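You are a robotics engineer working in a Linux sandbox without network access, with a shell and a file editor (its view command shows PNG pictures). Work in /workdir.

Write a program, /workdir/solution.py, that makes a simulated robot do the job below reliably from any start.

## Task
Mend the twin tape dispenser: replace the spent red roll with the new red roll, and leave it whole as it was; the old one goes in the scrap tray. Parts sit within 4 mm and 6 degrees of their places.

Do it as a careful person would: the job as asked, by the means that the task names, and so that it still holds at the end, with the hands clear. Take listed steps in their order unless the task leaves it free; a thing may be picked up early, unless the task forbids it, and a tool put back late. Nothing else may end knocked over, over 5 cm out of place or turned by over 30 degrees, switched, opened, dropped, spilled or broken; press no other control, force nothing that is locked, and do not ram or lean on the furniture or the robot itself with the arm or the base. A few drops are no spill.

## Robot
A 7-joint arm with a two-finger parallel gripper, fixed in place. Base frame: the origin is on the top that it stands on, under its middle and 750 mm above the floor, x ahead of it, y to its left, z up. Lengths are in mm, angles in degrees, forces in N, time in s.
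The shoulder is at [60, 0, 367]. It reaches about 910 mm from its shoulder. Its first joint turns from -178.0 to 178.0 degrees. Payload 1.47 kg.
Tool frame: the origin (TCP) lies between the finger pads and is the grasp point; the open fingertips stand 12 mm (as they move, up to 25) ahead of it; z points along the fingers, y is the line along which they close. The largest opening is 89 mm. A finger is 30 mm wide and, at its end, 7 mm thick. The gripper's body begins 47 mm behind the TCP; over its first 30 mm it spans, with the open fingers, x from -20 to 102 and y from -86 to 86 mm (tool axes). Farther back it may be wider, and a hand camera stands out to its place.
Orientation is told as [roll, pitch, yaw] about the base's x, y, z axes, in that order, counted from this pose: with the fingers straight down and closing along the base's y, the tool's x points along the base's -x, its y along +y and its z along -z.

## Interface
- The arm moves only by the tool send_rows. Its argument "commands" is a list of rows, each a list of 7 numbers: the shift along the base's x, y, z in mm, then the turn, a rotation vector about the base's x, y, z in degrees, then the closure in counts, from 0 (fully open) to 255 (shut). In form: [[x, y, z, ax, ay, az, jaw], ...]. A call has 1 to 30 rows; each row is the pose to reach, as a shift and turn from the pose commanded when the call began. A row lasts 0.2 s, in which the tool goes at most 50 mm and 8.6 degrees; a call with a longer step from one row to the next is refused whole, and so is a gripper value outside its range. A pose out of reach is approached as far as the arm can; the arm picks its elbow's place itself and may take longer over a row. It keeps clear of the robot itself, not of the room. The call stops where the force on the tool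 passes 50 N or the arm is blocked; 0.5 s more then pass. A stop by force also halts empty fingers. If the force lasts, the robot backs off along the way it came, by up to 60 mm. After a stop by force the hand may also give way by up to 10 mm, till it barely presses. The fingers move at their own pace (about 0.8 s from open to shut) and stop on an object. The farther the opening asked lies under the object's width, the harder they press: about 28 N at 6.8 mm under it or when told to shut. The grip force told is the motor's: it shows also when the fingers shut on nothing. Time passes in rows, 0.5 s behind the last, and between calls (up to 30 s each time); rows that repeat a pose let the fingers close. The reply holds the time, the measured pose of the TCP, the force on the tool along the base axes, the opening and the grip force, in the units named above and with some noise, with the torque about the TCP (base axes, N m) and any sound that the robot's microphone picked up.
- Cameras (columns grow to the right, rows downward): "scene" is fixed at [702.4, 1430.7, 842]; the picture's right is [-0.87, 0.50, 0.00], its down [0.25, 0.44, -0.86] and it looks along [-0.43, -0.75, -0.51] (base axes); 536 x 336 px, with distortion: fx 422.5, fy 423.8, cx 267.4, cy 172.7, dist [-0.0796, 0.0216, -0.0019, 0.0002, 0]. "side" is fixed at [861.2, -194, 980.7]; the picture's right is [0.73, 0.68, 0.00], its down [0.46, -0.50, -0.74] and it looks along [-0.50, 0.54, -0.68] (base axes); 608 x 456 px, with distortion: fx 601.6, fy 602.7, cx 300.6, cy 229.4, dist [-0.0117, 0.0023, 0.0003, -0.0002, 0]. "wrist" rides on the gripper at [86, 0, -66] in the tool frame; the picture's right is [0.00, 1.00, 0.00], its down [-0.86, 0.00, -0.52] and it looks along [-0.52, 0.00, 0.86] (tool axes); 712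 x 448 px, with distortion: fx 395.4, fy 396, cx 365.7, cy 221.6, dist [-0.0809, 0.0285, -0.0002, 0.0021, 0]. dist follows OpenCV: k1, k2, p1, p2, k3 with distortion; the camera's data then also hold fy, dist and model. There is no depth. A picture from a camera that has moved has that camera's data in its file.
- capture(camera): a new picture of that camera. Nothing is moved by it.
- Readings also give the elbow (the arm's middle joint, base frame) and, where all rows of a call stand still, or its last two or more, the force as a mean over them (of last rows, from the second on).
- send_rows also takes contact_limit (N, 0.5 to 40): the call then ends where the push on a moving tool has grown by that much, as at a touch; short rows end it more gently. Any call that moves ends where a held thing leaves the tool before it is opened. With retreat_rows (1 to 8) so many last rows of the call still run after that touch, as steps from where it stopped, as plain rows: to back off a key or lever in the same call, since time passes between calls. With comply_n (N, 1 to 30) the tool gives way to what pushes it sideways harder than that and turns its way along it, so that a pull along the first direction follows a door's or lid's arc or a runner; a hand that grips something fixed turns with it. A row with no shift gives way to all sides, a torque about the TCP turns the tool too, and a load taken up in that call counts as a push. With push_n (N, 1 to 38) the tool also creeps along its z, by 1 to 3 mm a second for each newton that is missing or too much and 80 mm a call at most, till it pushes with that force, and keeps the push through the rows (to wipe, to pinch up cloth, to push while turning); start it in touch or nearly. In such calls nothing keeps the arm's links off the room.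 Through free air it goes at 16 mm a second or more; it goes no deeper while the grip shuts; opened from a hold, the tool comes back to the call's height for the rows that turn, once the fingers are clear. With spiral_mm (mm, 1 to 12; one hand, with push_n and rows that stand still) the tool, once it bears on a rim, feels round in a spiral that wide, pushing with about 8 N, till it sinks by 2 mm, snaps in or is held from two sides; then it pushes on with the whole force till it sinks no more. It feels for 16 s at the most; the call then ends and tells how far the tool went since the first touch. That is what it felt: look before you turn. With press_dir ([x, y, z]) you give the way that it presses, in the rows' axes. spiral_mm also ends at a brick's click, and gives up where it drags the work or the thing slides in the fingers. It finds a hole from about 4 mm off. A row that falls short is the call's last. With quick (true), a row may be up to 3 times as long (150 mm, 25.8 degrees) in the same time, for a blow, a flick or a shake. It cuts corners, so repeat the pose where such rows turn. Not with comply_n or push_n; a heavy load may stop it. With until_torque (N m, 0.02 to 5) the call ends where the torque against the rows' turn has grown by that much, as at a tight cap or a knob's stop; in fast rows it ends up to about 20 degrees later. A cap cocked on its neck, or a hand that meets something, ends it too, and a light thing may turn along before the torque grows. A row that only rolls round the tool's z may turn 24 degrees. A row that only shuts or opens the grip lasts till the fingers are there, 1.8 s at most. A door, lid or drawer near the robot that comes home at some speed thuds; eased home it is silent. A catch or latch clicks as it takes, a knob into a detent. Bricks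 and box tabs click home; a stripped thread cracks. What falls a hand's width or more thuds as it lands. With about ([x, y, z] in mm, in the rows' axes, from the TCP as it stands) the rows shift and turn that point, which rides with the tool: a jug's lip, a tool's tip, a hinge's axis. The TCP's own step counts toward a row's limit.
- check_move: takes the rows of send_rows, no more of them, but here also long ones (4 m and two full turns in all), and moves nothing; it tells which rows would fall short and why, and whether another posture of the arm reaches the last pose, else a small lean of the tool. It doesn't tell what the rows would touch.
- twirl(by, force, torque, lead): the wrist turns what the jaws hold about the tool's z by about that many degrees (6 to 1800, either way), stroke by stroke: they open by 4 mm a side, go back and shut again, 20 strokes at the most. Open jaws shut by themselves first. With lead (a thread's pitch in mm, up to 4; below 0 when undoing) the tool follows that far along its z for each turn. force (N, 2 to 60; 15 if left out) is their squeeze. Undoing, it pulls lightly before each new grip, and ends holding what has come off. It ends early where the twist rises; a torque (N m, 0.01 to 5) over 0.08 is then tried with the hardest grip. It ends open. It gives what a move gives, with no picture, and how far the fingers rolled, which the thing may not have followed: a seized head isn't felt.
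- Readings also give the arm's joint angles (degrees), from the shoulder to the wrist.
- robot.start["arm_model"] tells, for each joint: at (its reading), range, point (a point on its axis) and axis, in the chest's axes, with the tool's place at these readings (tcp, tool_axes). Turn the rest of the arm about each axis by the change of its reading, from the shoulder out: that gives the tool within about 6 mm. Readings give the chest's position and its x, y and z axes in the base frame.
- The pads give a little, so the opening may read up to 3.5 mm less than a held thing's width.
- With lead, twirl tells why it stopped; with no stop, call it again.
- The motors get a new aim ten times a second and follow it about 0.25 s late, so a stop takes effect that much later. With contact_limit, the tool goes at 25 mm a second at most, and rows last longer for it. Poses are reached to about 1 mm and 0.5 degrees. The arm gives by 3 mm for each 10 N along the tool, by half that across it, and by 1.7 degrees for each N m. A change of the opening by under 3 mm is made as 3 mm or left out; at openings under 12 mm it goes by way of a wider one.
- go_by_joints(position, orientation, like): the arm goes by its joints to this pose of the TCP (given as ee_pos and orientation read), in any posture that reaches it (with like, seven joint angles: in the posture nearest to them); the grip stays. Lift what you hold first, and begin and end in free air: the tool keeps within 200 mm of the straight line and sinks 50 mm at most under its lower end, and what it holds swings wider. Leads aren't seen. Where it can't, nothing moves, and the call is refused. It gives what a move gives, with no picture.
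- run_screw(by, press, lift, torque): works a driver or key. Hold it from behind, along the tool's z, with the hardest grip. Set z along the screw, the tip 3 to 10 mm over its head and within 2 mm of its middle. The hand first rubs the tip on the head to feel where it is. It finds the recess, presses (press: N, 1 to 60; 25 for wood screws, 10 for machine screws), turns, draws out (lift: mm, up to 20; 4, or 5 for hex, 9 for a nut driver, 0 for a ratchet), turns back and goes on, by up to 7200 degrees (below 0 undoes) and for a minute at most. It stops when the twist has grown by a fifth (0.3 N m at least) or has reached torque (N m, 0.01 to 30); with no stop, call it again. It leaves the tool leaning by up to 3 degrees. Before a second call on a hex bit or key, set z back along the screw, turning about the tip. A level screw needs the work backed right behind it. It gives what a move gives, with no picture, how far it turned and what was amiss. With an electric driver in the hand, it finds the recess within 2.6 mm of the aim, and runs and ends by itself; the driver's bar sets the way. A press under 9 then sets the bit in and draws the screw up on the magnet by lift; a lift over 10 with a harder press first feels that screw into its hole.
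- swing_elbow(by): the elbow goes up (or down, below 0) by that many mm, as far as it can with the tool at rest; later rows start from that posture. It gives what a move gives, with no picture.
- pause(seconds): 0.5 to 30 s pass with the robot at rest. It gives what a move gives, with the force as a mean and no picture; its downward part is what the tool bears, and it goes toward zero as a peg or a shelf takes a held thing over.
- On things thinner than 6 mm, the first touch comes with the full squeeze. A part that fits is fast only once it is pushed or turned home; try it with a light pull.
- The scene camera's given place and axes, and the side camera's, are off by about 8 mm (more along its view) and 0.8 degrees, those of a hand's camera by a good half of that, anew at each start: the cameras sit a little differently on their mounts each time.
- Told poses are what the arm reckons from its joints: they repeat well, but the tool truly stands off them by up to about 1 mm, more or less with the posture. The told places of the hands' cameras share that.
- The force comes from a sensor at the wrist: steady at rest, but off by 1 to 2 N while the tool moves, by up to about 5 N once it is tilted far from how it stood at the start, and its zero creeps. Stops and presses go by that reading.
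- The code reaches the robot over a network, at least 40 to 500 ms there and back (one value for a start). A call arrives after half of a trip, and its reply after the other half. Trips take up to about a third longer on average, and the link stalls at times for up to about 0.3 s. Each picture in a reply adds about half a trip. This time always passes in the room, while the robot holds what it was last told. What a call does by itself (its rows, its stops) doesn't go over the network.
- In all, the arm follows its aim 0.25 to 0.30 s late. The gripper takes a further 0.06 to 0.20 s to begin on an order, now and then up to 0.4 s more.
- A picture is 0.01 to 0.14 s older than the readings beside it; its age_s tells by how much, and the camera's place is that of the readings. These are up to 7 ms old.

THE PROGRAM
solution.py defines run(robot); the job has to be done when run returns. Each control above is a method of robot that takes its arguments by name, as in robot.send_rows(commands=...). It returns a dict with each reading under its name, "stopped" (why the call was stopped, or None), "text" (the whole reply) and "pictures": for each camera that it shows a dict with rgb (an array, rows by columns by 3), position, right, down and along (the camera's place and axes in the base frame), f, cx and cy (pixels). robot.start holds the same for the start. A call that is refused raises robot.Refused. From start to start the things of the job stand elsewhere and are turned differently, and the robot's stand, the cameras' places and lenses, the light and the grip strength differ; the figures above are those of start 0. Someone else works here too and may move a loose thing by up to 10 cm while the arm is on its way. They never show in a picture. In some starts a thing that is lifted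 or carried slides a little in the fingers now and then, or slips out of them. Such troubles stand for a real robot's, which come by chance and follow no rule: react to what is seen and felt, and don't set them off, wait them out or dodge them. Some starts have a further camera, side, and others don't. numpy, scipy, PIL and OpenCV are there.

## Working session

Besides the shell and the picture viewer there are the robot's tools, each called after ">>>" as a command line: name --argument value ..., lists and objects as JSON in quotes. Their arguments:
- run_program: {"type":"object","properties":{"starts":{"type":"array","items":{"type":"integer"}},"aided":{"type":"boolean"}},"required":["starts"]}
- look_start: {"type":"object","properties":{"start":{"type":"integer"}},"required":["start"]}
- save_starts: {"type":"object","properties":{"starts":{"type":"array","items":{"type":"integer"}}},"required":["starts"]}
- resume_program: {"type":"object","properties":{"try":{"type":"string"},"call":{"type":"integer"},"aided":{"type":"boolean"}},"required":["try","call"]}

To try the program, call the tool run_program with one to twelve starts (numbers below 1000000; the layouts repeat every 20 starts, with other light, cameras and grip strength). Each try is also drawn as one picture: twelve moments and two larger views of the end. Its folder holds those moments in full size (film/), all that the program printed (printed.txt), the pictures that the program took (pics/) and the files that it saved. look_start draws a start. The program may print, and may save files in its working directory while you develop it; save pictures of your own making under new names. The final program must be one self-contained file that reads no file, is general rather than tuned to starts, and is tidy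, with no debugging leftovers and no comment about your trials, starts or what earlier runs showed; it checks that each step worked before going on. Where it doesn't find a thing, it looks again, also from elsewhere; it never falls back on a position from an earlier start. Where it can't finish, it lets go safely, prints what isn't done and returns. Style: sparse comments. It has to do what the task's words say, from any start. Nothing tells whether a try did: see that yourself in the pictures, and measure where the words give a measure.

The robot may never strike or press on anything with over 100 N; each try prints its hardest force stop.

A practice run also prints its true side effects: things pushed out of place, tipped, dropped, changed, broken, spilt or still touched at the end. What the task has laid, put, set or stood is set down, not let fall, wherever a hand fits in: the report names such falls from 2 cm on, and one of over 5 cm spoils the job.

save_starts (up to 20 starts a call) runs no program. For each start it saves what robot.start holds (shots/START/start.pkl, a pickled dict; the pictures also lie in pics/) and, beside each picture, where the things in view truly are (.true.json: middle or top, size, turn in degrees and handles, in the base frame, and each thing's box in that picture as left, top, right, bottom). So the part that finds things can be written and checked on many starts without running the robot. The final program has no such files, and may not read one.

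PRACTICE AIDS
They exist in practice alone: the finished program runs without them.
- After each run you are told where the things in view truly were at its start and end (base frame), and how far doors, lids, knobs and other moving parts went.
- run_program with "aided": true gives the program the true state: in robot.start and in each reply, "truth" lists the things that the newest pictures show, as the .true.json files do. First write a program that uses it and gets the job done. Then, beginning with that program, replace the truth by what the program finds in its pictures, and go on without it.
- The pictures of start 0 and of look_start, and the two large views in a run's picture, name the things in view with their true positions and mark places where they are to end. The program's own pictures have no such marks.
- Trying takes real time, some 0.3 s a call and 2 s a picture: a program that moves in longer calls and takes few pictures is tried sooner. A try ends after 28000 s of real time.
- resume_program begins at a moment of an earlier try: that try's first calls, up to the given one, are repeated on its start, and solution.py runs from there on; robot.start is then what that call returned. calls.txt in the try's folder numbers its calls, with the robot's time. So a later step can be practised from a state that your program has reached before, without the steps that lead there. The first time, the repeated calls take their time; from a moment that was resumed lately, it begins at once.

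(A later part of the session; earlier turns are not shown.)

```bash
cd /workdir && cat dev/src/d_arm.py dev/src/e_bench.py
```

```text
# ---------------------------------------------------------------- arm

class Kinematics:
    """The arm's model, used to choose postures that keep the elbow up and the joints off their ends."""

    def __init__(self, start):
        model = start["arm_model"]
        chest, origin = np.array(start["chest axes"]).T, np.array(start["chest position"])
        self.zero, self.range = np.array(model["at"]), np.array(model["range"])
        self.points = np.array(model["point"]) @ chest.T + origin
        self.axes = unit(np.array(model["axis"]) @ chest.T)
        self.tcp, self.tool = chest @ model["tcp"] + origin, chest @ np.array(model["tool_axes"]).T

    def forward(self, q):
        """The hand's place and axes, and the Jacobian."""
        R, t, axes, points = np.eye(3), np.zeros(3), [], []
        for axis, point, T in zip(self.axes, self.points, turn(self.axes * (q - self.zero)[:, None])):
            axes.append(R @ axis)
            points.append(R @ point + t)
            R, t = R @ T, t + R @ (point - T @ point)
        p, axes = R @ self.tcp + t, np.array(axes)
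        return p, R @ self.tool, np.vstack([np.radians(np.cross(axes, p - np.array(points)).T), 4 * axes.T])

    def inverse(self, p, R, q, kept=None):
        """Joint angles near q that reach a pose, with one joint kept if wished, or None."""
        q, free = np.array(q, float), [i for i in range(7) if i != kept]
        for _ in range(80):
            p1, R1, J = self.forward(q)
            error = np.r_[p - p1, 4 * turn_vector(R @ R1.T)]
            if np.linalg.norm(error) < 0.05:
                return q
            J = J[:, free]
            step = J.T @ np.linalg.solve(J @ J.T + 0.01 * np.eye(6), error)
            q[free] += step * min(1, 8 / np.abs(step).max())
        return None

    def posture(self, p, R):
        """The cost of the best joint angles for a pose, infinite if there are none, and the angles."""
        heading = bearing(p - R[:, 2] * 247 - self.points[0])
        spin, middle = wrap(heading - bearing(R[:, 1]) - 90), self.range.mean(axis=1)
        best_cost, best = np.inf, None
        for third in (0, 10, -10, 20, -20, 30, -30, 45, -45):
            for wrist in (50, -30):
                if best_cost <= abs(third):
                    return best_cost, best
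                q = self.inverse(p, R, [heading, 20, third, 110, 0, wrist, spin], kept=2)
                if q is None:
                    continue
                q = wrap(q - middle) + middle
                room = np.minimum(q - self.range[:, 0], self.range[:, 1] - q)
                cost = (abs(third) + 4 * max(0, 20 - room[6]) + 2 * max(0, abs(q[4]) - 95)
                        + 5 * max(0, q[3] - 165) + 80 * (q[5] < 5))
                if room.min() > 1 and cost < best_cost:
                    best_cost, best = cost, q
        return best_cost, best

    def legs(self, q0, q1, depth=0):
        """Postures on the way to q1, close enough together for the hand to go nearly straight."""
        path = np.array([self.forward(q)[0] for q in np.linspace(q0, q1, 11)])
        off = path - np.linspace(path[0], path[-1], 11)
        straight = min(path[0, 2], path[-1, 2]) - path[:, 2].min() < 10 and off[:, 2].min() > -25
        if depth > 2 or straight and np.linalg.norm(off, axis=1).max() < 50 and np.abs(q1 - q0).max() < 140:
            return [q1]
        halfway = (q0 + q1) / 2
        q = self.inverse((path[0] + path[-1]) / 2, self.forward(halfway)[1], halfway)
        if q is None or (q < self.range[:, 0]).any() or (q > self.range[:, 1]).any():
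            q = halfway
        return self.legs(q0, q, depth + 1) + self.legs(q, q1, depth + 1)


class Arm:
    """Moves and feels. p and R are the pose commanded; pos and rot are the pose read."""

    def __init__(self, robot):
        self.robot, self.kinematics = robot, Kinematics(robot.start)
        self.jaw, self.holding, self.heard = 0, None, ""
        self.read(robot.start)
        self.p, self.R = self.pos, self.rot

    def read(self, reply):
        self.pos, self.force = np.array(reply["ee_pos"], float), np.array(reply["ft_force"], float)
        self.rot = Rotation.from_euler("xyz", reply["orientation"], degrees=True).as_matrix() @ FINGERS_DOWN
        self.width, self.joints = reply["grip_width"], np.array(reply["joint angles"], float)
        self.heard += "".join(line for line in reply["text"].splitlines() if line.startswith("heard"))
        if self.holding and self.width < self.holding - 5:
            self.holding = None
            self.halt("the part slipped out of the fingers")
        return reply

    def halt(self, why):
        self.p, self.R = self.pos, self.rot
        raise Trouble(why)

    def row(self, p, R):
        return [*map(float, p - self.p), *map(float, turn_vector(R @ self.R.T)), self.jaw]

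    def move(self, p, R=None, step=40, limit=None):
        """Go straight to a pose. With a limit, stop at a touch of that force and tell if one came."""
        R = self.R if R is None else R
        start, R0, rotation = self.p, self.R, turn_vector(R @ self.R.T)
        count = int(max(np.linalg.norm(p - start) / step, np.linalg.norm(rotation) / 7.5)) + 1
        poses = [(start + (p - start) * k, turn(rotation * k) @ R0) for k in np.linspace(0, 1, count + 1)[1:]]
        guard = {"contact_limit": limit} if limit else {}
        for i in range(0, count, 30):
            part = poses[i:i + 30]
            reply = self.read(self.robot.send_rows(commands=[self.row(*pose) for pose in part], **guard))
            if limit and "changed by as much" in (reply["stopped"] or ""):
                way = unit(p - start)
                self.p = self.p + way * ((self.pos - self.p) @ way)
                return True
            if reply["stopped"] or "out of reach" in reply["text"]:
                self.halt(reply["stopped"] or "a pose is out of reach")
            self.p, self.R = part[-1]
        return False

    def shift(self, by, **how):
        return self.move(self.p + by, **how)

    def feel(self, p, step=2):
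        """Creep to a place; true if something was touched on the way."""
        return self.shift(p - self.pos, step=step, limit=3.5)

    def reaches(self, p, R):
        text = self.robot.check_move(commands=[self.row(self.p, R), self.row(p, R)])["text"]
        return "every row is in reach" in text or "another posture of the arm reaches" in text

    def swing(self, q, p, R):
        """Go to a pose by the joints; false if the arm refused and went straight instead."""
        angles = Rotation.from_matrix(R @ FINGERS_DOWN).as_euler("xyz", degrees=True)
        try:
            reply = self.read(self.robot.go_by_joints(position=p.tolist(), orientation=angles.tolist(), like=q.tolist()))
        except self.robot.Refused:
            if self.move(p, R, step=5, limit=10):
                self.halt("the hand met something on its way")
            return False
        if reply["stopped"]:
            self.halt(reply["stopped"])
        self.p, self.R = p, R
        return True

    def open(self, width):
        self.holding = None
        self.jaw = int(np.clip(round(255 * (1 - width / FULL_OPENING)), 0, 255))
        self.read(self.robot.send_rows(commands=[self.row(self.p, self.R)]))

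    def shut_on(self, width):
        self.open(0)
        if -2.5 < self.width - width < 4.5:
            self.holding = self.width
        return bool(self.holding)

    def press(self, until, depth):
        """Push down in small steps, giving way sideways, till a sound is heard or depth is used up."""
        start = self.pos[2]
        for _ in range(18):
            if until in self.heard or self.force[2] > 40 or start - self.pos[2] > depth:
                break
            try:
                self.shift(np.r_[np.clip(self.force[:2] * 0.12, -0.8, 0.8), -1.6], step=0.41)
            except Trouble:
                if until not in self.heard:
                    raise
        if until not in self.heard:
            self.read(self.robot.pause(seconds=2))
        self.move(np.r_[self.p[:2], max(self.p[2], self.pos[2])])
        return until in self.heard

    def pull_free(self):
        """Pull the held part out of its catch; true if it came."""
        home, idle = self.p, self.force[2]
        for steps, step in ((6, 1.7), (1, 14)):
            for _ in range(steps):
                self.shift(UP * step)
                if "pop" in self.heard:
                    return True
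            if self.force[2] > idle - 4:
                return True
            self.move(home, step=2)
        return False


# ---------------------------------------------------------------- finding, taking and putting

class Grip(namedtuple("Grip", "cost p R opening width then")):
    def dearer(self, by):
        return self._replace(cost=self.cost + by)


COST = attrgetter("cost")
AXES = np.array([pointing(az, rise) for rise in range(-90, 91, 22) for az in
                 np.linspace(0, 360, 1 + int(16 * np.cos(np.radians(rise))), endpoint=False)])
SPINS = turn(np.outer(np.arange(0, 180, 15), UP))
TIPPED = (SPINS[:, None] @ turn(np.outer((0, -35, 35), X))).reshape(-1, 3, 3)
FACES = (SPINS[:6, None] @ Rotation.create_group("O").as_matrix()).reshape(-1, 3, 3)
MOUNT_VIEWS = [((0, -96, 160), 90, 0), ((0, -70, 145), 60, 25), ((0, -40, 155), 0, 0),
               ((0, -10, 160), -90, -20), ((0, 0, 160), -90, 0)]
OVERVIEWS = [((-90, 20, 290), -90), ((-40, 50, 280), 0), ((130, 10, 290), -90),
             ((290, 0, 290), -90), ((60, -10, 260), 60), ((-60, 130, 280), -30)]


class Bench:
    """What is known of the things on the bench, and the skills to find and move them."""

    def __init__(self, robot):
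        self.robot, self.arm = robot, Arm(robot)
        self.white, self.mount = None, np.zeros(6)
        self.dispenser, self.tray = Thing("dispenser", DISPENSER), Thing("tray", TRAY)
        self.hood, self.clip = Thing("hood", HOOD), Thing("clip", CLIP)
        self.spent, self.new = Thing("spent roll", SPENT_ROLL + SPOOL), Thing("new roll", NEW_ROLL)
        self.spool = Thing("spool", SPOOL)
        green_roll, green_clip = Thing("green roll", GREEN_ROLL), Thing("green clip", CLIP)
        self.seats = {self.hood: (HANDLE_SEAT, np.eye(3)), self.clip: (CLIP_SEAT, np.eye(3)),
                      self.spent: (AXLE_SEAT, pointing(180, 0)), green_roll: ((31, 20, 54), pointing(180, 0)),
                      green_clip: ((31, 20, 74), np.eye(3))}
        self.things = [self.dispenser, self.tray, self.new, self.spool, *self.seats]
        self.room = [Thing("stand", ROBOT_STAND, np.zeros(3))]
        self.frame = None
        self.held = self.in_hand = self.source = None
        self.tried = []

    def aim(self, az, lean=0.0):
        return self.dispenser.R @ aim(az, lean)

    def others(self, *things):
        if self.held:
            self.held.p, self.held.R = self.arm.pos + self.arm.rot @ self.in_hand.p, self.arm.rot @ self.in_hand.R
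        return [t for t in self.things if t.p is not None and t not in things]

    def look(self):
        picture = self.robot.capture(camera="wrist")["pictures"]["wrist"]
        if self.white is None and self.frame:
            self.white = white_of(picture["rgb"])
        fingers = Thing("fingers", finger_shape(self.arm.width), self.arm.pos, self.arm.rot)
        return View(picture, self.white, self.mount, [fingers, self.room[0]])

    def clearance(self, points, p, R, but=None):
        points = p + points @ R.T
        return min(t.gap(points) for t in self.others(self.held, but) + self.room)

    def travel(self, p, R, detours=3):
        """Go to a pose, over everything that is in the way."""
        arm, kinematics = self.arm, self.arm.kinematics
        points = hand_cloud(arm.width)
        if self.held:
            points = np.vstack([points, self.in_hand.p + cloud(self.held.shape) @ self.in_hand.R.T])
        for level in min(arm.p[2], p[2]) + np.arange(0, 300, 20):
            start, end = (np.r_[q[:2], max(q[2], level)] for q in (arm.p, p))
            if min(self.clearance(points, start, arm.R), self.clearance(points, end, R)) < 12:
                continue
            q0, q1 = kinematics.inverse(start, arm.R, arm.joints), kinematics.posture(end, R)[1]
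            if q0 is None or q1 is None:
                continue
            legs = [q0] + kinematics.legs(q0, q1)
            way = [q for a, b in zip(legs, legs[1:]) for q in np.linspace(a, b, 9)[1:]]
            if all(self.clearance(points, *kinematics.forward(q)[:2]) >= 12 for q in way):
                break
        else:
            raise Trouble("there is no free way for the hand")
        if start[2] > arm.p[2]:
            arm.move(start, step=25)
        for q in legs[1:-1]:
            if not arm.swing(q, *kinematics.forward(q)[:2]):
                if not detours:
                    raise Trouble("the arm finds no way")
                return self.travel(p, R, detours - 1)
        arm.swing(q1, end, R)
        if end[2] > p[2] and arm.move(p, step=5, limit=5):
            raise Trouble("the hand met something on its way down")

    def view_from(self, place, az, lean=0):
        self.travel(self.dispenser.at(*place), self.aim(az, lean))
        return self.look()

    def set_dispenser(self, p, R):
        self.dispenser.p, self.dispenser.R = np.r_[p[:2], 0], turn(UP * bearing(R[:, 0]))
        for thing, (place, axes) in self.seats.items():
            thing.p, thing.R = self.dispenser.at(*place), self.dispenser.R @ axes

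    def guess_dispenser(self):
        """Find the dispenser roughly with the fixed cameras, or else by a sweep of the hand's."""
        views = [View(self.robot.capture(camera=name)["pictures"][name]) for name in self.robot.start["pictures"]]
        for heading in (60, 20, -20, -60, 100, None):
            merit, p, yaw = survey(views)
            if merit > 0.08:
                self.set_dispenser(p, turn(UP * yaw))
                self.frame = self.dispenser.moved(self.dispenser.p)
                return
            if heading is not None:
                self.travel(turn(UP * heading) @ [430, 0, 420], aim(heading + 60))
                views.append(self.look())
        raise Trouble("the dispenser is not to be seen")

    def find_dispenser(self):
        shape = DISPENSER_SHUT if self.hood in self.seats else DISPENSER
        offsets = np.insert(np.mgrid[-96:97:16, -96:97:16].reshape(2, -1).T, 2, 0, axis=1)
        for place in ((20, -10, 300), (-50, 40, 330), (70, -60, 330)):
            views, others = [self.view_from(place, -90)], [self.held] if self.held else []
            guess = search(Thing("", shape), views, others, self.dispenser.p + offsets,
                           turn(np.outer(range(-24, 25, 8), UP)) @ self.dispenser.R, [8, 8, 0, 0, 0, 5])
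            found, share = fit(self.dispenser.moved(guess.p, guess.R), views, others, [10, 10, 0.1, 0.1, 0.1, 8], 16)
            if share > 0.6:
                return self.set_dispenser(found.p, found.R)
        raise Trouble("the dispenser's marks are not to be seen")

    def calibrate(self):
        """Measure how the camera sits on the hand, from the dispenser's marks seen from all round."""
        views = [self.view_from(*pose) for pose in MOUNT_VIEWS]
        found, share = fit(self.dispenser, views, [], [6, 6, 0.3, 0.1, 0.1, 2], 30, calibrate=True)
        if share < 0.7:
            self.mount[:] = 0
            raise Trouble("the views of the dispenser disagree")
        self.set_dispenser(found.p, found.R)
        self.frame = self.dispenser.moved(self.dispenser.p)
        self.room[1:] = [Thing("ground", GROUND, self.frame.p, self.frame.R),
                         Thing("leaflet", LEAFLET_ROOM, self.frame.at(0, 140, 0), self.frame.R @ turn(X * -24))]

    def check_dispenser(self, view):
        """Follow the dispenser's small slides; false if it is not where it was."""
        found, share = fit(self.dispenser, [view], self.others(self.dispenser, self.hood), [1.5, 1.5, 0.05, 0.02, 0.02, 1], 10)
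        if view.camera()[1][2, 2] > -0.7:  # a grazing view is too vague to correct by
            return share > 0.4 and np.linalg.norm(found.p - self.dispenser.p) < 4
        if share > 0.5:
            self.set_dispenser(found.p, found.R)
        return share > 0.5

    def measure_dispenser(self):
        for _ in range(2):
            view = self.view_from((0, 0, 170), -90)
            if self.check_dispenser(view):
                return view
            self.find_dispenser()
        raise Trouble("the dispenser does not stay put")

    def measure_tray(self):
        guess = self.tray if self.tray.p is not None else self.tray.moved(self.dispenser.at(*TRAY_PLACE), self.dispenser.R)
        offsets = np.insert(np.mgrid[-96:97:24, -96:97:24].reshape(2, -1).T, 2, 0, axis=1)
        for height, az in ((210, -90), (300, -60)):
            self.travel(guess.at(0, 10, height), self.aim(az))
            views, others = [self.look()], self.others(self.tray)
            rough = search(guess, views, others, guess.p + offsets, SPINS[:1] @ guess.R, [10, 10, 0, 0, 0, 10])
            for start in (guess, rough):
                found, share = fit(start, views, others, [5, 5, 0.1, 0.1, 0.1, 5], 16)
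                if share > 0.45 and likeness(found, views, others) > 0.85:
                    self.tray.p, self.tray.R = found.p, found.R
                    return
        raise Trouble("the tray is not to be seen")

    def over_tray(self, thing):
        return (np.abs((thing.p - self.tray.p) @ self.tray.R)[:2] < [42, 62]).all()

    def spot(self, thing, views):
        """Look for a thing in some views, first where it was; gives the merit of the find, or 0."""
        others = self.others(thing)
        opaque = [t for t in others if t is not self.hood]
        turns = TIPPED if thing is self.hood else FACES if thing is self.clip else AXES

        def guesses():
            if thing.p is not None:
                yield thing
                yield search(thing, views, others, thing.p[None], np.tile(thing.R, (10, 1, 1)), [6, 6, 3, 14, 14, 14])
            for view in views:
                origin = view.camera()[0]
                for ray in patches(thing, view, opaque):
                    places = origin + np.outer((np.arange(10, 130, 13) - origin[2]) / ray[2], ray)
                    if (np.abs((places[2] - self.frame.at(50, 60, 0)) @ self.frame.R) < [400, 200, 99]).all():
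                        found = search(thing, views, others, places, turns, [4, 4, 5, 10, 10, 10])
                        yield found
                        if thing.shape[-1] is SPOOL[-1]:
                            yield found.moved(found.p, found.R @ turn(X * 180))

        best_merit, best = 0.62 - 0.05 * len(views), None
        for count, guess in enumerate(guesses()):
            found, merit = match(guess, views, others, [4, 4, 3, 6, 6, 6], 10)
            if merit > best_merit and -6 < found.bottom < 95:
                best_merit, best = merit, found
            if best_merit > (0.75, 0.68, 1)[min(count, 2)]:
                break
        if best is None:
            return 0
        if thing in (self.hood, self.clip) and (best.R * thing.R)[:, :2].sum() < 0:
            best.R = best.R @ HALF_TURN
        for rest, tilt in ((best.squared(), 0.02), (best, 1)):
            level = TRAY_FLOOR if self.over_tray(rest) else min(LEVELS, key=lambda z: abs(z - rest.bottom))
            if abs(level - rest.bottom) < 7:
                rest = rest.moved(rest.p + UP * (level - rest.bottom))
                found, merit = match(rest, views, others, [3, 3, 0.02, tilt, tilt, 3], 6)
                if merit > 0.55 * best_merit:
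                    best = found
                    break
        thing.p, thing.R = best.p, best.R
        return best_merit

    def views_of(self, p, az):
        """Two pictures of a place from above, taken side by side."""
        points, posture = hand_cloud(self.arm.width), self.arm.kinematics.posture
        for lean, swerve in product((0, -18, -35), (0, 45, -45, 90, -90, 135, -135, 180)):
            R = self.aim(az + swerve, lean)
            places = [p + R @ [15, side, min(-115, p[2] - 150)] for side in (-35, 35)]
            if all(self.clearance(points, q, R) > 15 and posture(q, R)[0] < 80 for q in places):
                return [self.travel(q, R) or self.look() for q in places]
        raise Trouble("there is no room to look")

    def inspect(self, thing, az):
        """Look closely at the place where a thing was, from a second side too if in doubt."""
        p, R, views = thing.p, thing.R, []
        for side in (az, 0 if az else -90):
            thing.p, thing.R = p, R
            views += self.views_of(p, side)
            merit = self.spot(thing, views)
            if merit > 0.75:
                break
        return merit

    def find(self, thing, az=0):
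        """Measure a loose thing from close by, after a search of the bench if it is not there."""
        overviews = iter(OVERVIEWS)
        for _ in range(5):
            was = thing.p
            if was is not None and self.inspect(thing, az):
                if np.linalg.norm((thing.p - was)[:2]) < 45:
                    return
                continue
            if not any(self.spot(thing, [self.view_from(*pose)]) for pose in overviews):
                break
        raise Trouble(f"the {thing.name} is not to be seen")

    def choose(self, thing, grips):
        """The cheapest grip that has room, is in reach and has not been tried, or None."""
        rated, clouds = [], {}
        for grip in grips:
            if grip.opening not in clouds:
                clouds[grip.opening] = hand_cloud(grip.opening)
            points = clouds[grip.opening]
            tips = points[:, 2] > -5
            body = self.clearance(points[~tips], grip.p, grip.R, thing)
            room = min(body - 4, self.clearance(points[tips], grip.p, grip.R, thing))
            repeats = sum(np.linalg.norm(grip.p - p) < 15 and np.linalg.norm(turn_vector(grip.R @ R.T)) < 25
                          for p, R in self.tried)
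            if room > -3:
                rated.append(grip.dearer(20 * max(0, 1.5 - room) + max(0, 25 - body) + 40 * repeats))
        rated = [g.dearer(0.4 * self.arm.kinematics.posture(g.p, g.R)[0]) for g in sorted(rated, key=COST)[:25]]
        for grip in sorted(rated, key=COST):
            if grip.cost < np.inf and self.arm.reaches(grip.p - UP * 5, grip.R):
                return grip
        return None

    def drag_clear(self, thing):
        """Draw a thing away from what hems it in, with the fingertips on its top."""
        arm = self.arm
        ways = turn(np.outer(range(0, 360, 15), UP)) @ X
        low = np.r_[thing.p[:2], thing.bottom + 12]
        way = unit(np.minimum(cast(self.others(thing) + self.room, low, ways)[0], 100) @ ways)
        points = thing.p + cloud(thing.shape[:2]) @ thing.R.T
        p = points[points[:, 2] > points[:, 2].max() - 1].mean(axis=0) + UP * fingertip(0) + way * 4
        R = min(aim(bearing(way)), aim(bearing(-way)), key=lambda R: arm.kinematics.posture(p, R)[0])
        arm.open(0)
        self.travel(p + UP * 25, R)
        if arm.feel(p - UP * 5):
            arm.shift(UP * -1)
            arm.shift(way * 22, step=2, limit=8)
        arm.shift(UP * 25, step=5)

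    def take(self, thing, grips):
        """Grasp a thing at its known pose by the best of grips(thing), after a last look from close by."""
        arm = self.arm
        grip = self.choose(thing, grips(thing))
        if not grip:
            if thing not in self.seats:
                self.drag_clear(thing)
            raise Trouble(f"there is no room to take the {thing.name}")
        self.tried.append((grip.p, grip.R))
        back = UP * 18 - grip.R[:, 2] * 20
        arm.open(grip.opening)
        self.travel(grip.p + back, grip.R)
        view, was, axes = self.look(), thing.p, grip.R.T @ thing.R
        if thing in self.seats:
            if not self.check_dispenser(view):
                raise Trouble("the dispenser has moved")
        else:
            found, merit = match(thing, [view], self.others(thing), [3, 3, 0.3, 0.3, 0.3, 3], 14)
            if merit < 0.4 or np.linalg.norm(found.p - was) > 5:
                raise Trouble(f"the {thing.name} has moved")
            shift, sight = found.p - was, unit(was - view.camera()[0])
            thing.p = was + (shift - sight * (shift @ sight)) * [1, 1, 0]
        p = grip.p + thing.p - was
        arm.shift(thing.p - was - (back - UP * back[2]) * 0.3)
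        if arm.feel(p, step=3):
            if np.linalg.norm(arm.pos - p) > 3.5:
                raise Trouble(f"the fingers met something before the {thing.name}")
            arm.shift(UP * 0.7)
        arm.heard, pos = "", arm.pos
        if not arm.shut_on(grip.width):
            arm.open(grip.opening)
            raise Trouble(f"the fingers missed the {thing.name}")
        self.held, self.in_hand = thing, thing.moved((thing.p - pos) @ grip.R * [1, 0, 1], axes)
        self.source = thing.p, grip.R
        self.tried.pop()
        return grip

    def check_hold(self, view, play=(3, 0.1, 5, 0.5, 2, 0.5)):
        """Measure how far the held thing has slid in the fingers."""
        others, rot = self.others(self.held), self.arm.rot
        best_merit = 0.1
        for sag in (0, 6, 12):
            found, merit = match(self.held.moved(self.held.p - UP * sag), [view], others, play, 20, rot)
            merit *= 1 - sag / 100
            if merit > best_merit:
                best_merit, self.in_hand = merit, found.moved((found.p - self.arm.pos) @ rot, rot.T @ found.R)
            if best_merit > 0.7:
                break

    def hand_for(self, centre, R):
        return centre - R @ self.in_hand.p

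    def rest_at(self, place, R):
        """Where the held thing's middle is when it rests on a place, with the hand's axes at R."""
        return place - UP * self.in_hand.moved(np.zeros(3), R @ self.in_hand.R).bottom

    def release(self, spare=10):
        arm = self.arm
        self.others()
        self.held = None
        arm.open(arm.width + spare)
        arm.shift(UP * 12 - arm.R[:, 2] * 28, step=12)

    def lower_onto(self, place, R, play=(3, 0.1, 5, 0.5, 2, 0.5)):
        """Set the held thing on a place, still holding it; false if something else is there."""
        self.travel(self.hand_for(self.rest_at(place, R), R) + UP * 35, R)
        self.check_hold(self.look(), play)
        p = self.hand_for(self.rest_at(place, R), R)
        self.arm.move(np.r_[p[:2], self.arm.p[2]])
        return self.arm.feel(p - UP * 12) and self.arm.pos[2] - p[2] < 8

    def feel_in(self, centre, slack, pattern):
        """Lower the held thing to its seat, feeling round where it stops too high; true if it got in."""
        arm = self.arm
        p, pattern, offset = self.hand_for(centre, arm.R), iter(pattern), np.zeros(3)
        for _ in range(14):
            arm.shift(np.r_[(p + offset - arm.pos)[:2], 0])
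            idle, arm.heard = arm.force, ""
            arm.feel(p + offset - UP * 3)
            if arm.pos[2] - p[2] < slack:
                return True
            push = (arm.force - idle) * [1, 1, 0]
            arm.shift(UP * 5)
            if np.linalg.norm(push) > 1.5:
                offset = offset + unit(push) * 1.1
            elif (step := next(pattern, None)) is not None:
                offset = self.dispenser.R @ [*step, 0]
            else:
                break
        return False

    def insert(self, hover, slack, pattern):
        """Insert the held thing. hover() brings it over its seat, measures anew and gives the seat."""
        if not any(self.feel_in(hover(), slack, pattern[:count]) for count in (2, 4, None)):
            raise Trouble(f"the {self.held.name} does not go in")

    def press_on(self, top, az, opening):
        """Press a part home with the fingertips, at a point on its top."""
        arm, p = self.arm, top + UP * fingertip(opening)
        arm.open(opening)
        self.travel(p + UP * 22, self.aim(az))
        arm.heard = ""
        snapped = arm.feel(p - UP * 10) and arm.press("snap", 9)
        arm.shift(UP * 30)
        return snapped or "snap" in arm.heard

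    def recover(self):
        """Put back whatever is held and bring the hand clear."""
        arm = self.arm
        if self.held and not arm.holding:
            self.others()
            p, home = self.held.p, self.source[0]
            self.held.p = home if np.linalg.norm((p - home)[:2]) < 25 else np.r_[p[:2], 25]
            self.held = None
            arm.open(30)
            arm.read(self.robot.pause(seconds=1.5))
        if self.held:
            p, R = self.source
            arm.shift(UP * 30, step=8)
            self.travel(self.hand_for(p, R) + UP * 35, R)
            arm.feel(self.hand_for(p, R) - UP * 25)
            self.release()
        elif arm.p[2] < 150:
            arm.shift(UP * 20 - arm.R[:, 2] * 20, step=12)
```

```bash
cd /workdir && cat dev/src/f_job.py
```

```text
# ---------------------------------------------------------------- the job

def fixed_grip(thing, place, R, opening, width, cost=0):
    return Grip(cost, thing.at(*place), thing.R @ R, opening, width, None)


def grips_across(thing, centre, width, opening, depth, rises, leans, skew=8):
    """Grips over a round thing's diameter, after which its axis can be tipped to one of the rises.

    A rise is the axis's angle from the camera's side up. Each grip's `then` holds the rise that it
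    serves and the lean of the hand that gives it, which lies within leans.
    """
    axis = thing.axis
    for az in bearing(axis) + np.arange(0, 360, 15):
        flat = aim(az)
        askew = abs(np.degrees(np.arcsin(axis @ flat[:, 1])))
        rise = np.degrees(np.arctan2(axis[2], axis @ flat[:, 0]))
        for wanted in rises if askew < skew else ():
            change = wrap(wanted - rise)
            for lean in {0, 15, -15, 30, -38, 57, -round(change)}:
                if -38 <= lean <= 57 and leans[0] <= lean + change <= leans[1]:
                    R = aim(az, lean)
                    aside = np.clip(0.7 * (lean if abs(lean) > abs(lean + change) else lean + change), -10, 10)
                    p = centre - R[:, 2] * (fingertip(width) - depth) + R[:, 0] * aside
                    cost = 1.5 * askew + 0.3 * abs(lean) + 0.5 * abs(lean + change)
                    yield Grip(cost, p, R, opening, width, (wanted, lean + change))


def preferring(grips, heading, weight=0.1):
    return [g.dearer(weight * abs(wrap(bearing(g.R[:, 1]) + 90 - heading))) for g in grips]


def cross_pattern(*steps):
    return [(side * x, side * y) for x, y in steps for side in (1, -1)]


SLIDES_DOWN = (0.05, 0.05, 6, 0.1, 0.1, 0.1)
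CLIP_GRIP, CLIP_HEADING = (19.6, 0, 30.4), 25


class Job(Bench):
    @property
    def yaw(self):
        return bearing(self.dispenser.R[:, 0])

    def survey_bench(self):
        self.arm.open(FULL_OPENING)
        if self.arm.p[2] < 320:
            self.arm.move(np.r_[self.arm.p[:2], 320])
        self.guess_dispenser()
        self.find_dispenser()
        self.calibrate()
        self.measure_tray()
        self.find(self.new)

    def unseat(self, thing, grips):
        """Take a part off the dispenser, or from where it fell."""
        if thing in self.seats:
            self.measure_dispenser()
        else:
            self.find(thing)
        self.take(thing, grips)
        if not self.arm.pull_free():
            self.release()
            raise Trouble(f"the {thing.name} does not come off")
        self.seats.pop(thing, None)

    @staticmethod
    def hood_grips(hood):
        if hood.axis[2] < 0.8:
            raise Trouble("the hood lies on its side")
        return [fixed_grip(hood, (0, 0, 18.2), aim(-90), 30, 10)]

    def clip_grips(self, clip):
        """Grips by the bar's sides, from which the clip can be both seated and stood on its end."""
        return [fixed_grip(clip.moved(clip.p, clip.R @ flip), CLIP_GRIP, aim(0, -30), 34, 18, cost)
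                for flip, cost in ((np.eye(3), 0), (HALF_TURN, 100))]

    def park(self, spots, R, play):
        for x, y in spots:
            if self.lower_onto(self.frame.at(x, y, 0), R, play):
                return self.release(16)
        raise Trouble(f"there is no free place for the {self.held.name}")

    def park_hood(self):
        self.unseat(self.hood, self.hood_grips)
        self.arm.shift(UP * 60, step=12)
        self.park(HOOD_SPOTS, self.aim(0), SLIDES_DOWN)

    def park_clip(self):
        if self.clip not in self.seats:
            self.find(self.clip)
            return self.stand_clip()
        self.unseat(self.clip, self.clip_grips)
        self.arm.shift(UP * 30, step=12)
        self.park(CLIP_SPOTS, self.aim(CLIP_HEADING, 60), (4, 0.1, 4, 0.1, 1, 0.1))

    def stand_clip(self):
        """Bring a clip that has fallen to stand on its end in its place."""
        parked = self.aim(CLIP_HEADING, 60) @ aim(0, -30).T
        place = self.frame.at(*CLIP_SPOTS[0], 24.5)

        def grips(clip):
            sides = [(Y, 18, (17, 0, 4)), (-Y, 18, (17, 0, 4)), (UP, 33, (19, 0, 0.6)), (-UP, 33, (19, 0, 0.6))]
            for flip, (side, width, centre), lean in product((np.eye(3), HALF_TURN), sides, range(-35, 61, 15)):
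                end = clip.moved(clip.p, clip.R @ flip)
                R, change = aim(bearing(end.R @ side) + 90, lean), parked @ end.R.T
                p = end.at(*centre) - R[:, 2] * (fingertip(width) - 6)
                p = p + UP * max(0, clip.bottom + 1.5 - (p + cloud(finger_shape(width)) @ R.T)[:, 2].min())
                p_end, R_end = place + change @ (p - clip.p), change @ R
                if abs(end.R[2] @ side) < 0.35 and R_end[2, 2] < -0.4 and R_end[2, 0] > -0.6:
                    if self.clearance(hand_cloud(width + 16), p_end, R_end, clip) > 4:
                        cost = 0.3 * abs(lean) + 0.3 * abs(elevation(R_end[:, 0])) + 0.4 * self.arm.kinematics.posture(p_end, R_end)[0]
                        yield Grip(cost, p, R, width + 14, width, R_end)

        R = self.take(self.clip, grips).then
        self.arm.shift(UP * 30, step=12)
        self.park(CLIP_SPOTS, R, (4, 0.1, 4, 0.1, 1, 0.1))

    def stands_in_tray(self, roll):
        """Whether a roll stands on its rim in the tray's front half, with the flange to the front."""
        x, y, _ = (roll.p - self.tray.p) @ self.tray.R
        return abs(x) < 14 and -36 < y < -8 and roll.axis @ self.tray.R[:, 1] < -0.9 and abs(roll.axis[2]) < 0.22

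    def stand_in_tray(self, roll):
        rim = roll.shape[0]
        width = 2 * rim.hi[0]

        def grips(roll):
            if roll in self.seats:
                clear_of_back_wall = roll.p + self.dispenser.R @ [0, -1.8, fingertip(width) - 10]
                return [Grip(0, clear_of_back_wall, self.aim(0), 41, width, (180, 0))]
            centre = roll.at(*(rim.lo + rim.hi) / 2)
            return preferring(grips_across(roll, centre, width, width + 10, 5.5, (0, 180), (-35, 35)), self.yaw + 55)

        rise, lean = self.take(roll, grips).then
        self.seats.pop(roll, None)
        self.arm.shift(UP * 25, step=8)
        if not self.lower_onto(self.tray.at(0, -23, TRAY_FLOOR), self.tray.R @ aim(90 if rise else -90, lean)):
            raise Trouble("there is something in the way in the tray")
        self.release()

    def bring_to_stand(self, roll, az):
        for _ in range(3):
            if roll not in self.seats:
                self.find(roll, az)
                if self.stands_in_tray(roll):
                    return
                if np.linalg.norm(roll.p - self.dispenser.at(*AXLE_SEAT)) < 4 and roll.axis @ self.dispenser.R[:, 0] < -0.98:
                    self.seats[roll] = AXLE_SEAT, pointing(180, 0)
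                    if roll is self.new:
                        return
            if roll in self.seats:
                self.measure_dispenser()
            self.stand_in_tray(roll)
        raise Trouble(f"the {roll.name} does not stay on its rim")

    def free_spool(self):
        """Hold the spent roll flange up and push its axle against the tray's floor."""
        arm, roll = self.arm, self.spent
        if roll.shape is SPENT_ROLL:
            return

        def grips(roll):
            R = aim(bearing(roll.axis), -38)
            return [Grip(0, roll.p - R[:, 2] * (fingertip(37) - 4.5) + R[:, 0] * 5.5, R, 48, 36.8, None)]

        self.bring_to_stand(roll, -90)
        self.take(roll, grips)
        arm.shift(UP * 30, step=12)
        if not self.lower_onto(self.tray.at(0, 38, TRAY_FLOOR), self.tray.R @ aim(65, 52)):
            self.others()
            if roll.p[2] > TRAY_FLOOR + 20:
                raise Trouble("there is something in the way in the tray")
        self.others()
        if roll.p[2] > TRAY_FLOOR + 20:
            arm.press("pop", 4)
            arm.feel(arm.pos - UP * 16, step=1.5)
            self.others()
        if roll.p[2] > TRAY_FLOOR + 19:
            raise Trouble("the spent roll does not come off the spool")
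        self.release(8)
        roll.shape, roll.p, roll.R = SPENT_ROLL, np.r_[roll.p[:2], TRAY_FLOOR + 9.5], np.eye(3)
        self.spool.p, self.spool.R = roll.p + UP * 14.5, np.eye(3)

    def flat_grips(self, roll):
        width = 2 * roll.shape[0].hi[0]
        return preferring(grips_across(roll, roll.p, width, width + 18, 5.5, (90, -90), (-15, 55), 24), self.yaw)

    def lies_over_well(self):
        x, y, z = (self.new.p - self.dispenser.at(*OVER_WELL)) @ self.dispenser.R
        return abs(x - 1) < 4.5 and abs(y) < 7 and abs(z) < 3 and abs(self.new.axis[2]) > 0.99

    def lay_new_roll(self):
        """Lay the new roll across the empty well, so that the axle can pass through it."""
        for _ in range(4):
            self.find(self.new)
            if self.lies_over_well():
                return
            _, lean = self.take(self.new, self.flat_grips).then
            self.arm.shift(UP * 20, step=12)
            if not self.lower_onto(self.dispenser.at(*OVER_WELL) - UP * 9.5, self.aim(0, lean)):
                raise Trouble("there is something in the way on the dispenser")
            self.release(12)
            self.new.p, self.new.R = self.dispenser.at(*OVER_WELL), np.eye(3)
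        raise Trouble("the new roll does not lie flat over the well")

    def find_spool(self):
        """Measure how the spool leans in the spent roll, or else look for it."""
        roll, spool = self.spent, self.spool
        if np.linalg.norm(spool.p - roll.p) < 20:
            views = self.views_of(spool.p, 0)
            roll.p = fit(roll, views, self.others(roll), [3, 3, 0.02, 0.02, 0.02, 0.02], 8)[0].p
            standing = spool.moved(roll.p + UP * 13.5, np.eye(3))
            found, merit = match(standing, views, self.others(spool), [0.8, 0.8, 1, 10, 10, 1])
            if merit > 0.62:
                spool.p, spool.R = found.p, found.R
                return
        self.find(spool)

    def fit_spool(self):
        """Drop the spool into the new roll and press it home."""
        arm, roll, spool = self.arm, self.new, self.spool
        if roll.shape is not NEW_ROLL:
            return

        def grips(spool):
            both = [g.dearer(-depth) for depth in (2, 7)
                    for g in grips_across(spool, spool.at(0, 0, 12.2), 30, 42, depth, (90,), (-10, 55), 6)]
            return preferring(both, self.yaw)

        def hover():
            R = self.aim(0, lean)
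            self.travel(self.hand_for(roll.p + UP * 55, R), R)
            view = self.look()
            self.check_hold(view, SLIDES_DOWN if abs(lean) < 10 else (3, 0.1, 3, 0.1, 1, 0.1))
            found, share = fit(roll, [view], self.others(roll), [2, 2, 0.1, 0.3, 0.3, 0.3], 12)
            if share < 0.5:
                raise Trouble("the new roll has moved")
            roll.p = found.p
            return roll.p

        if np.linalg.norm(spool.p - roll.p) > 12:
            self.lay_new_roll()
            self.find_spool()
            if spool.axis[2] < 0.7 and not self.choose(spool, grips(spool)):
                self.bring_to_stand(spool, -90)
            _, lean = self.take(spool, grips).then
            arm.shift(spool.axis * 12 * (spool.axis[2] > 0.7) + UP * 12, step=6)
            self.insert(hover, 11, cross_pattern((2.5, 0), (0, 2.5)))
            self.release(12)
            spool.p, spool.R = roll.p + UP * 3, np.eye(3)
        self.find(roll)
        if not self.press_on(roll.p + UP * 18, 0, 9):
            self.find(spool)
            raise Trouble("the spool does not click into the new roll")
        roll.shape, roll.R, spool.p = NEW_ROLL + SPOOL, np.eye(3), None

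    def seat_roll(self):
        """Stand the new roll on its rim, take it by its faces and lower its axle into the slots."""
        roll = self.new

        def grips(roll):
            return [Grip(0, roll.p + UP * 42.3, aim(bearing(roll.axis) + 90), 33, 18.8, None)]

        self.bring_to_stand(roll, 0)
        if roll in self.seats:
            return
        self.take(roll, grips)
        self.arm.shift(UP * 30, step=12)
        self.insert(lambda: self.hover_over(AXLE_SEAT, self.aim(-90), 50, (0.7, 0.1, 6, 0.3, 0.1, 0.3)),
                    4, cross_pattern((0, 1.5), (0, 3), (2, 0), (0, 4.5)))
        self.release()
        roll.p, roll.R = self.dispenser.at(*AXLE_SEAT), pointing(self.yaw + 180, 0)
        view = self.measure_dispenser()
        found, merit = match(Thing("", NEW_ROLL, roll.p, roll.R), [view], self.others(roll), [3] * 6, 10)
        if merit < 0.4 or np.linalg.norm(found.p - roll.p) > 4.5:
            raise Trouble("the new roll does not sit in its slots")
        self.seats[roll] = AXLE_SEAT, pointing(180, 0)

    def hover_over(self, seat, R, height, play):
        """Bring the held thing over its seat, and measure both it and the dispenser there."""
        for _ in range(2):
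            self.travel(self.hand_for(self.dispenser.at(*seat), R) + UP * height, R)
            view = self.look()
            self.check_hold(view, play)
            if self.check_dispenser(view):
                return self.dispenser.at(*seat)
            self.find_dispenser()
        raise Trouble("the dispenser does not stay put")

    def click_in(self, seat, top):
        """Press the held part till it snaps in, if need be with the fingertips on its top after."""
        thing = self.held
        snapped = self.arm.press("snap", 5.5)
        self.release(16)
        if not snapped and not self.press_on(self.dispenser.at(*seat) + UP * top, -90, 0):
            raise Trouble(f"the {thing.name} does not click in")
        self.seats[thing] = seat, np.eye(3)

    def refit_clip(self):
        clip = self.clip
        for _ in range(3):
            self.find(clip, -60)
            if self.choose(clip, self.clip_grips(clip)):
                break
            self.stand_clip()
        self.take(clip, self.clip_grips)
        self.arm.shift(UP * 30, step=12)
        self.insert(lambda: self.hover_over(CLIP_SEAT, self.aim(0, -30), 48, (2, 0.1, 2, 0.1, 0.5, 0.1)),
                    4, cross_pattern((1.5, 0), (3, 0), (0, 2), (4.5, 0)))
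        self.click_in(CLIP_SEAT, 17)

    def scrap_spent_roll(self):
        """See that the spent roll lies in the tray, and put it there if it does not."""
        roll = self.spent
        self.measure_tray()
        for _ in range(3):
            self.find(roll)
            if self.over_tray(roll) and roll.bottom < TRAY_FLOOR + 4:
                return
            _, lean = self.take(roll, self.flat_grips).then
            self.arm.shift(UP * 20, step=12)
            if not self.lower_onto(self.tray.at(0, 35, TRAY_FLOOR), self.tray.R @ aim(90, lean)):
                raise Trouble("there is something in the way in the tray")
            self.release()
        raise Trouble("the spent roll does not stay in the tray")

    def refit_hood(self):
        self.measure_dispenser()
        self.find(self.hood)
        self.take(self.hood, self.hood_grips)
        self.insert(lambda: self.hover_over(HANDLE_SEAT, self.aim(-90), 66, SLIDES_DOWN),
                    3.4, cross_pattern((1.2, 0), (0, 1.4), (1.2, 1.4), (1.2, -1.4), (2.4, 0), (0, 2.8)))
        self.click_in(HANDLE_SEAT, 8)

    def step_back(self):
        self.travel(self.dispenser.at(0, 0, 260), self.aim(-90))


def attempt(job, step):
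    """Do a step, recovering and trying anew after trouble; gives the last trouble, or None."""
    problem = None
    for _ in range(6):
        try:
            if problem:
                job.recover()
            step()
            return None
        except (Trouble, job.robot.Refused) as trouble:
            print(f"{step.__name__}: {trouble}")
            problem = trouble
    return problem


def run(robot):
    job = Job(robot)
    steps = [("find the things", job.survey_bench),
             ("take off the hood", job.park_hood),
             ("take off the clip", job.park_clip),
             ("take the spent roll off its spool", job.free_spool),
             ("click the new roll onto the spool", job.fit_spool),
             ("seat the new roll", job.seat_roll),
             ("put the clip back", job.refit_clip),
             ("leave the spent roll in the tray", job.scrap_spent_roll),
             ("put the hood back", job.refit_hood),
             ("bring the hand clear", job.step_back)]
    for done, (_, step) in enumerate(steps):
        problem = attempt(job, step)
        if problem:
            attempt(job, job.recover)
            print(f"Stopped, since {problem}. Not done: {'; '.join(name for name, _ in steps[done:])}.")
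            return
    print("The new red roll is in, clip and hood are back on, and the spent roll is in the tray.")
```

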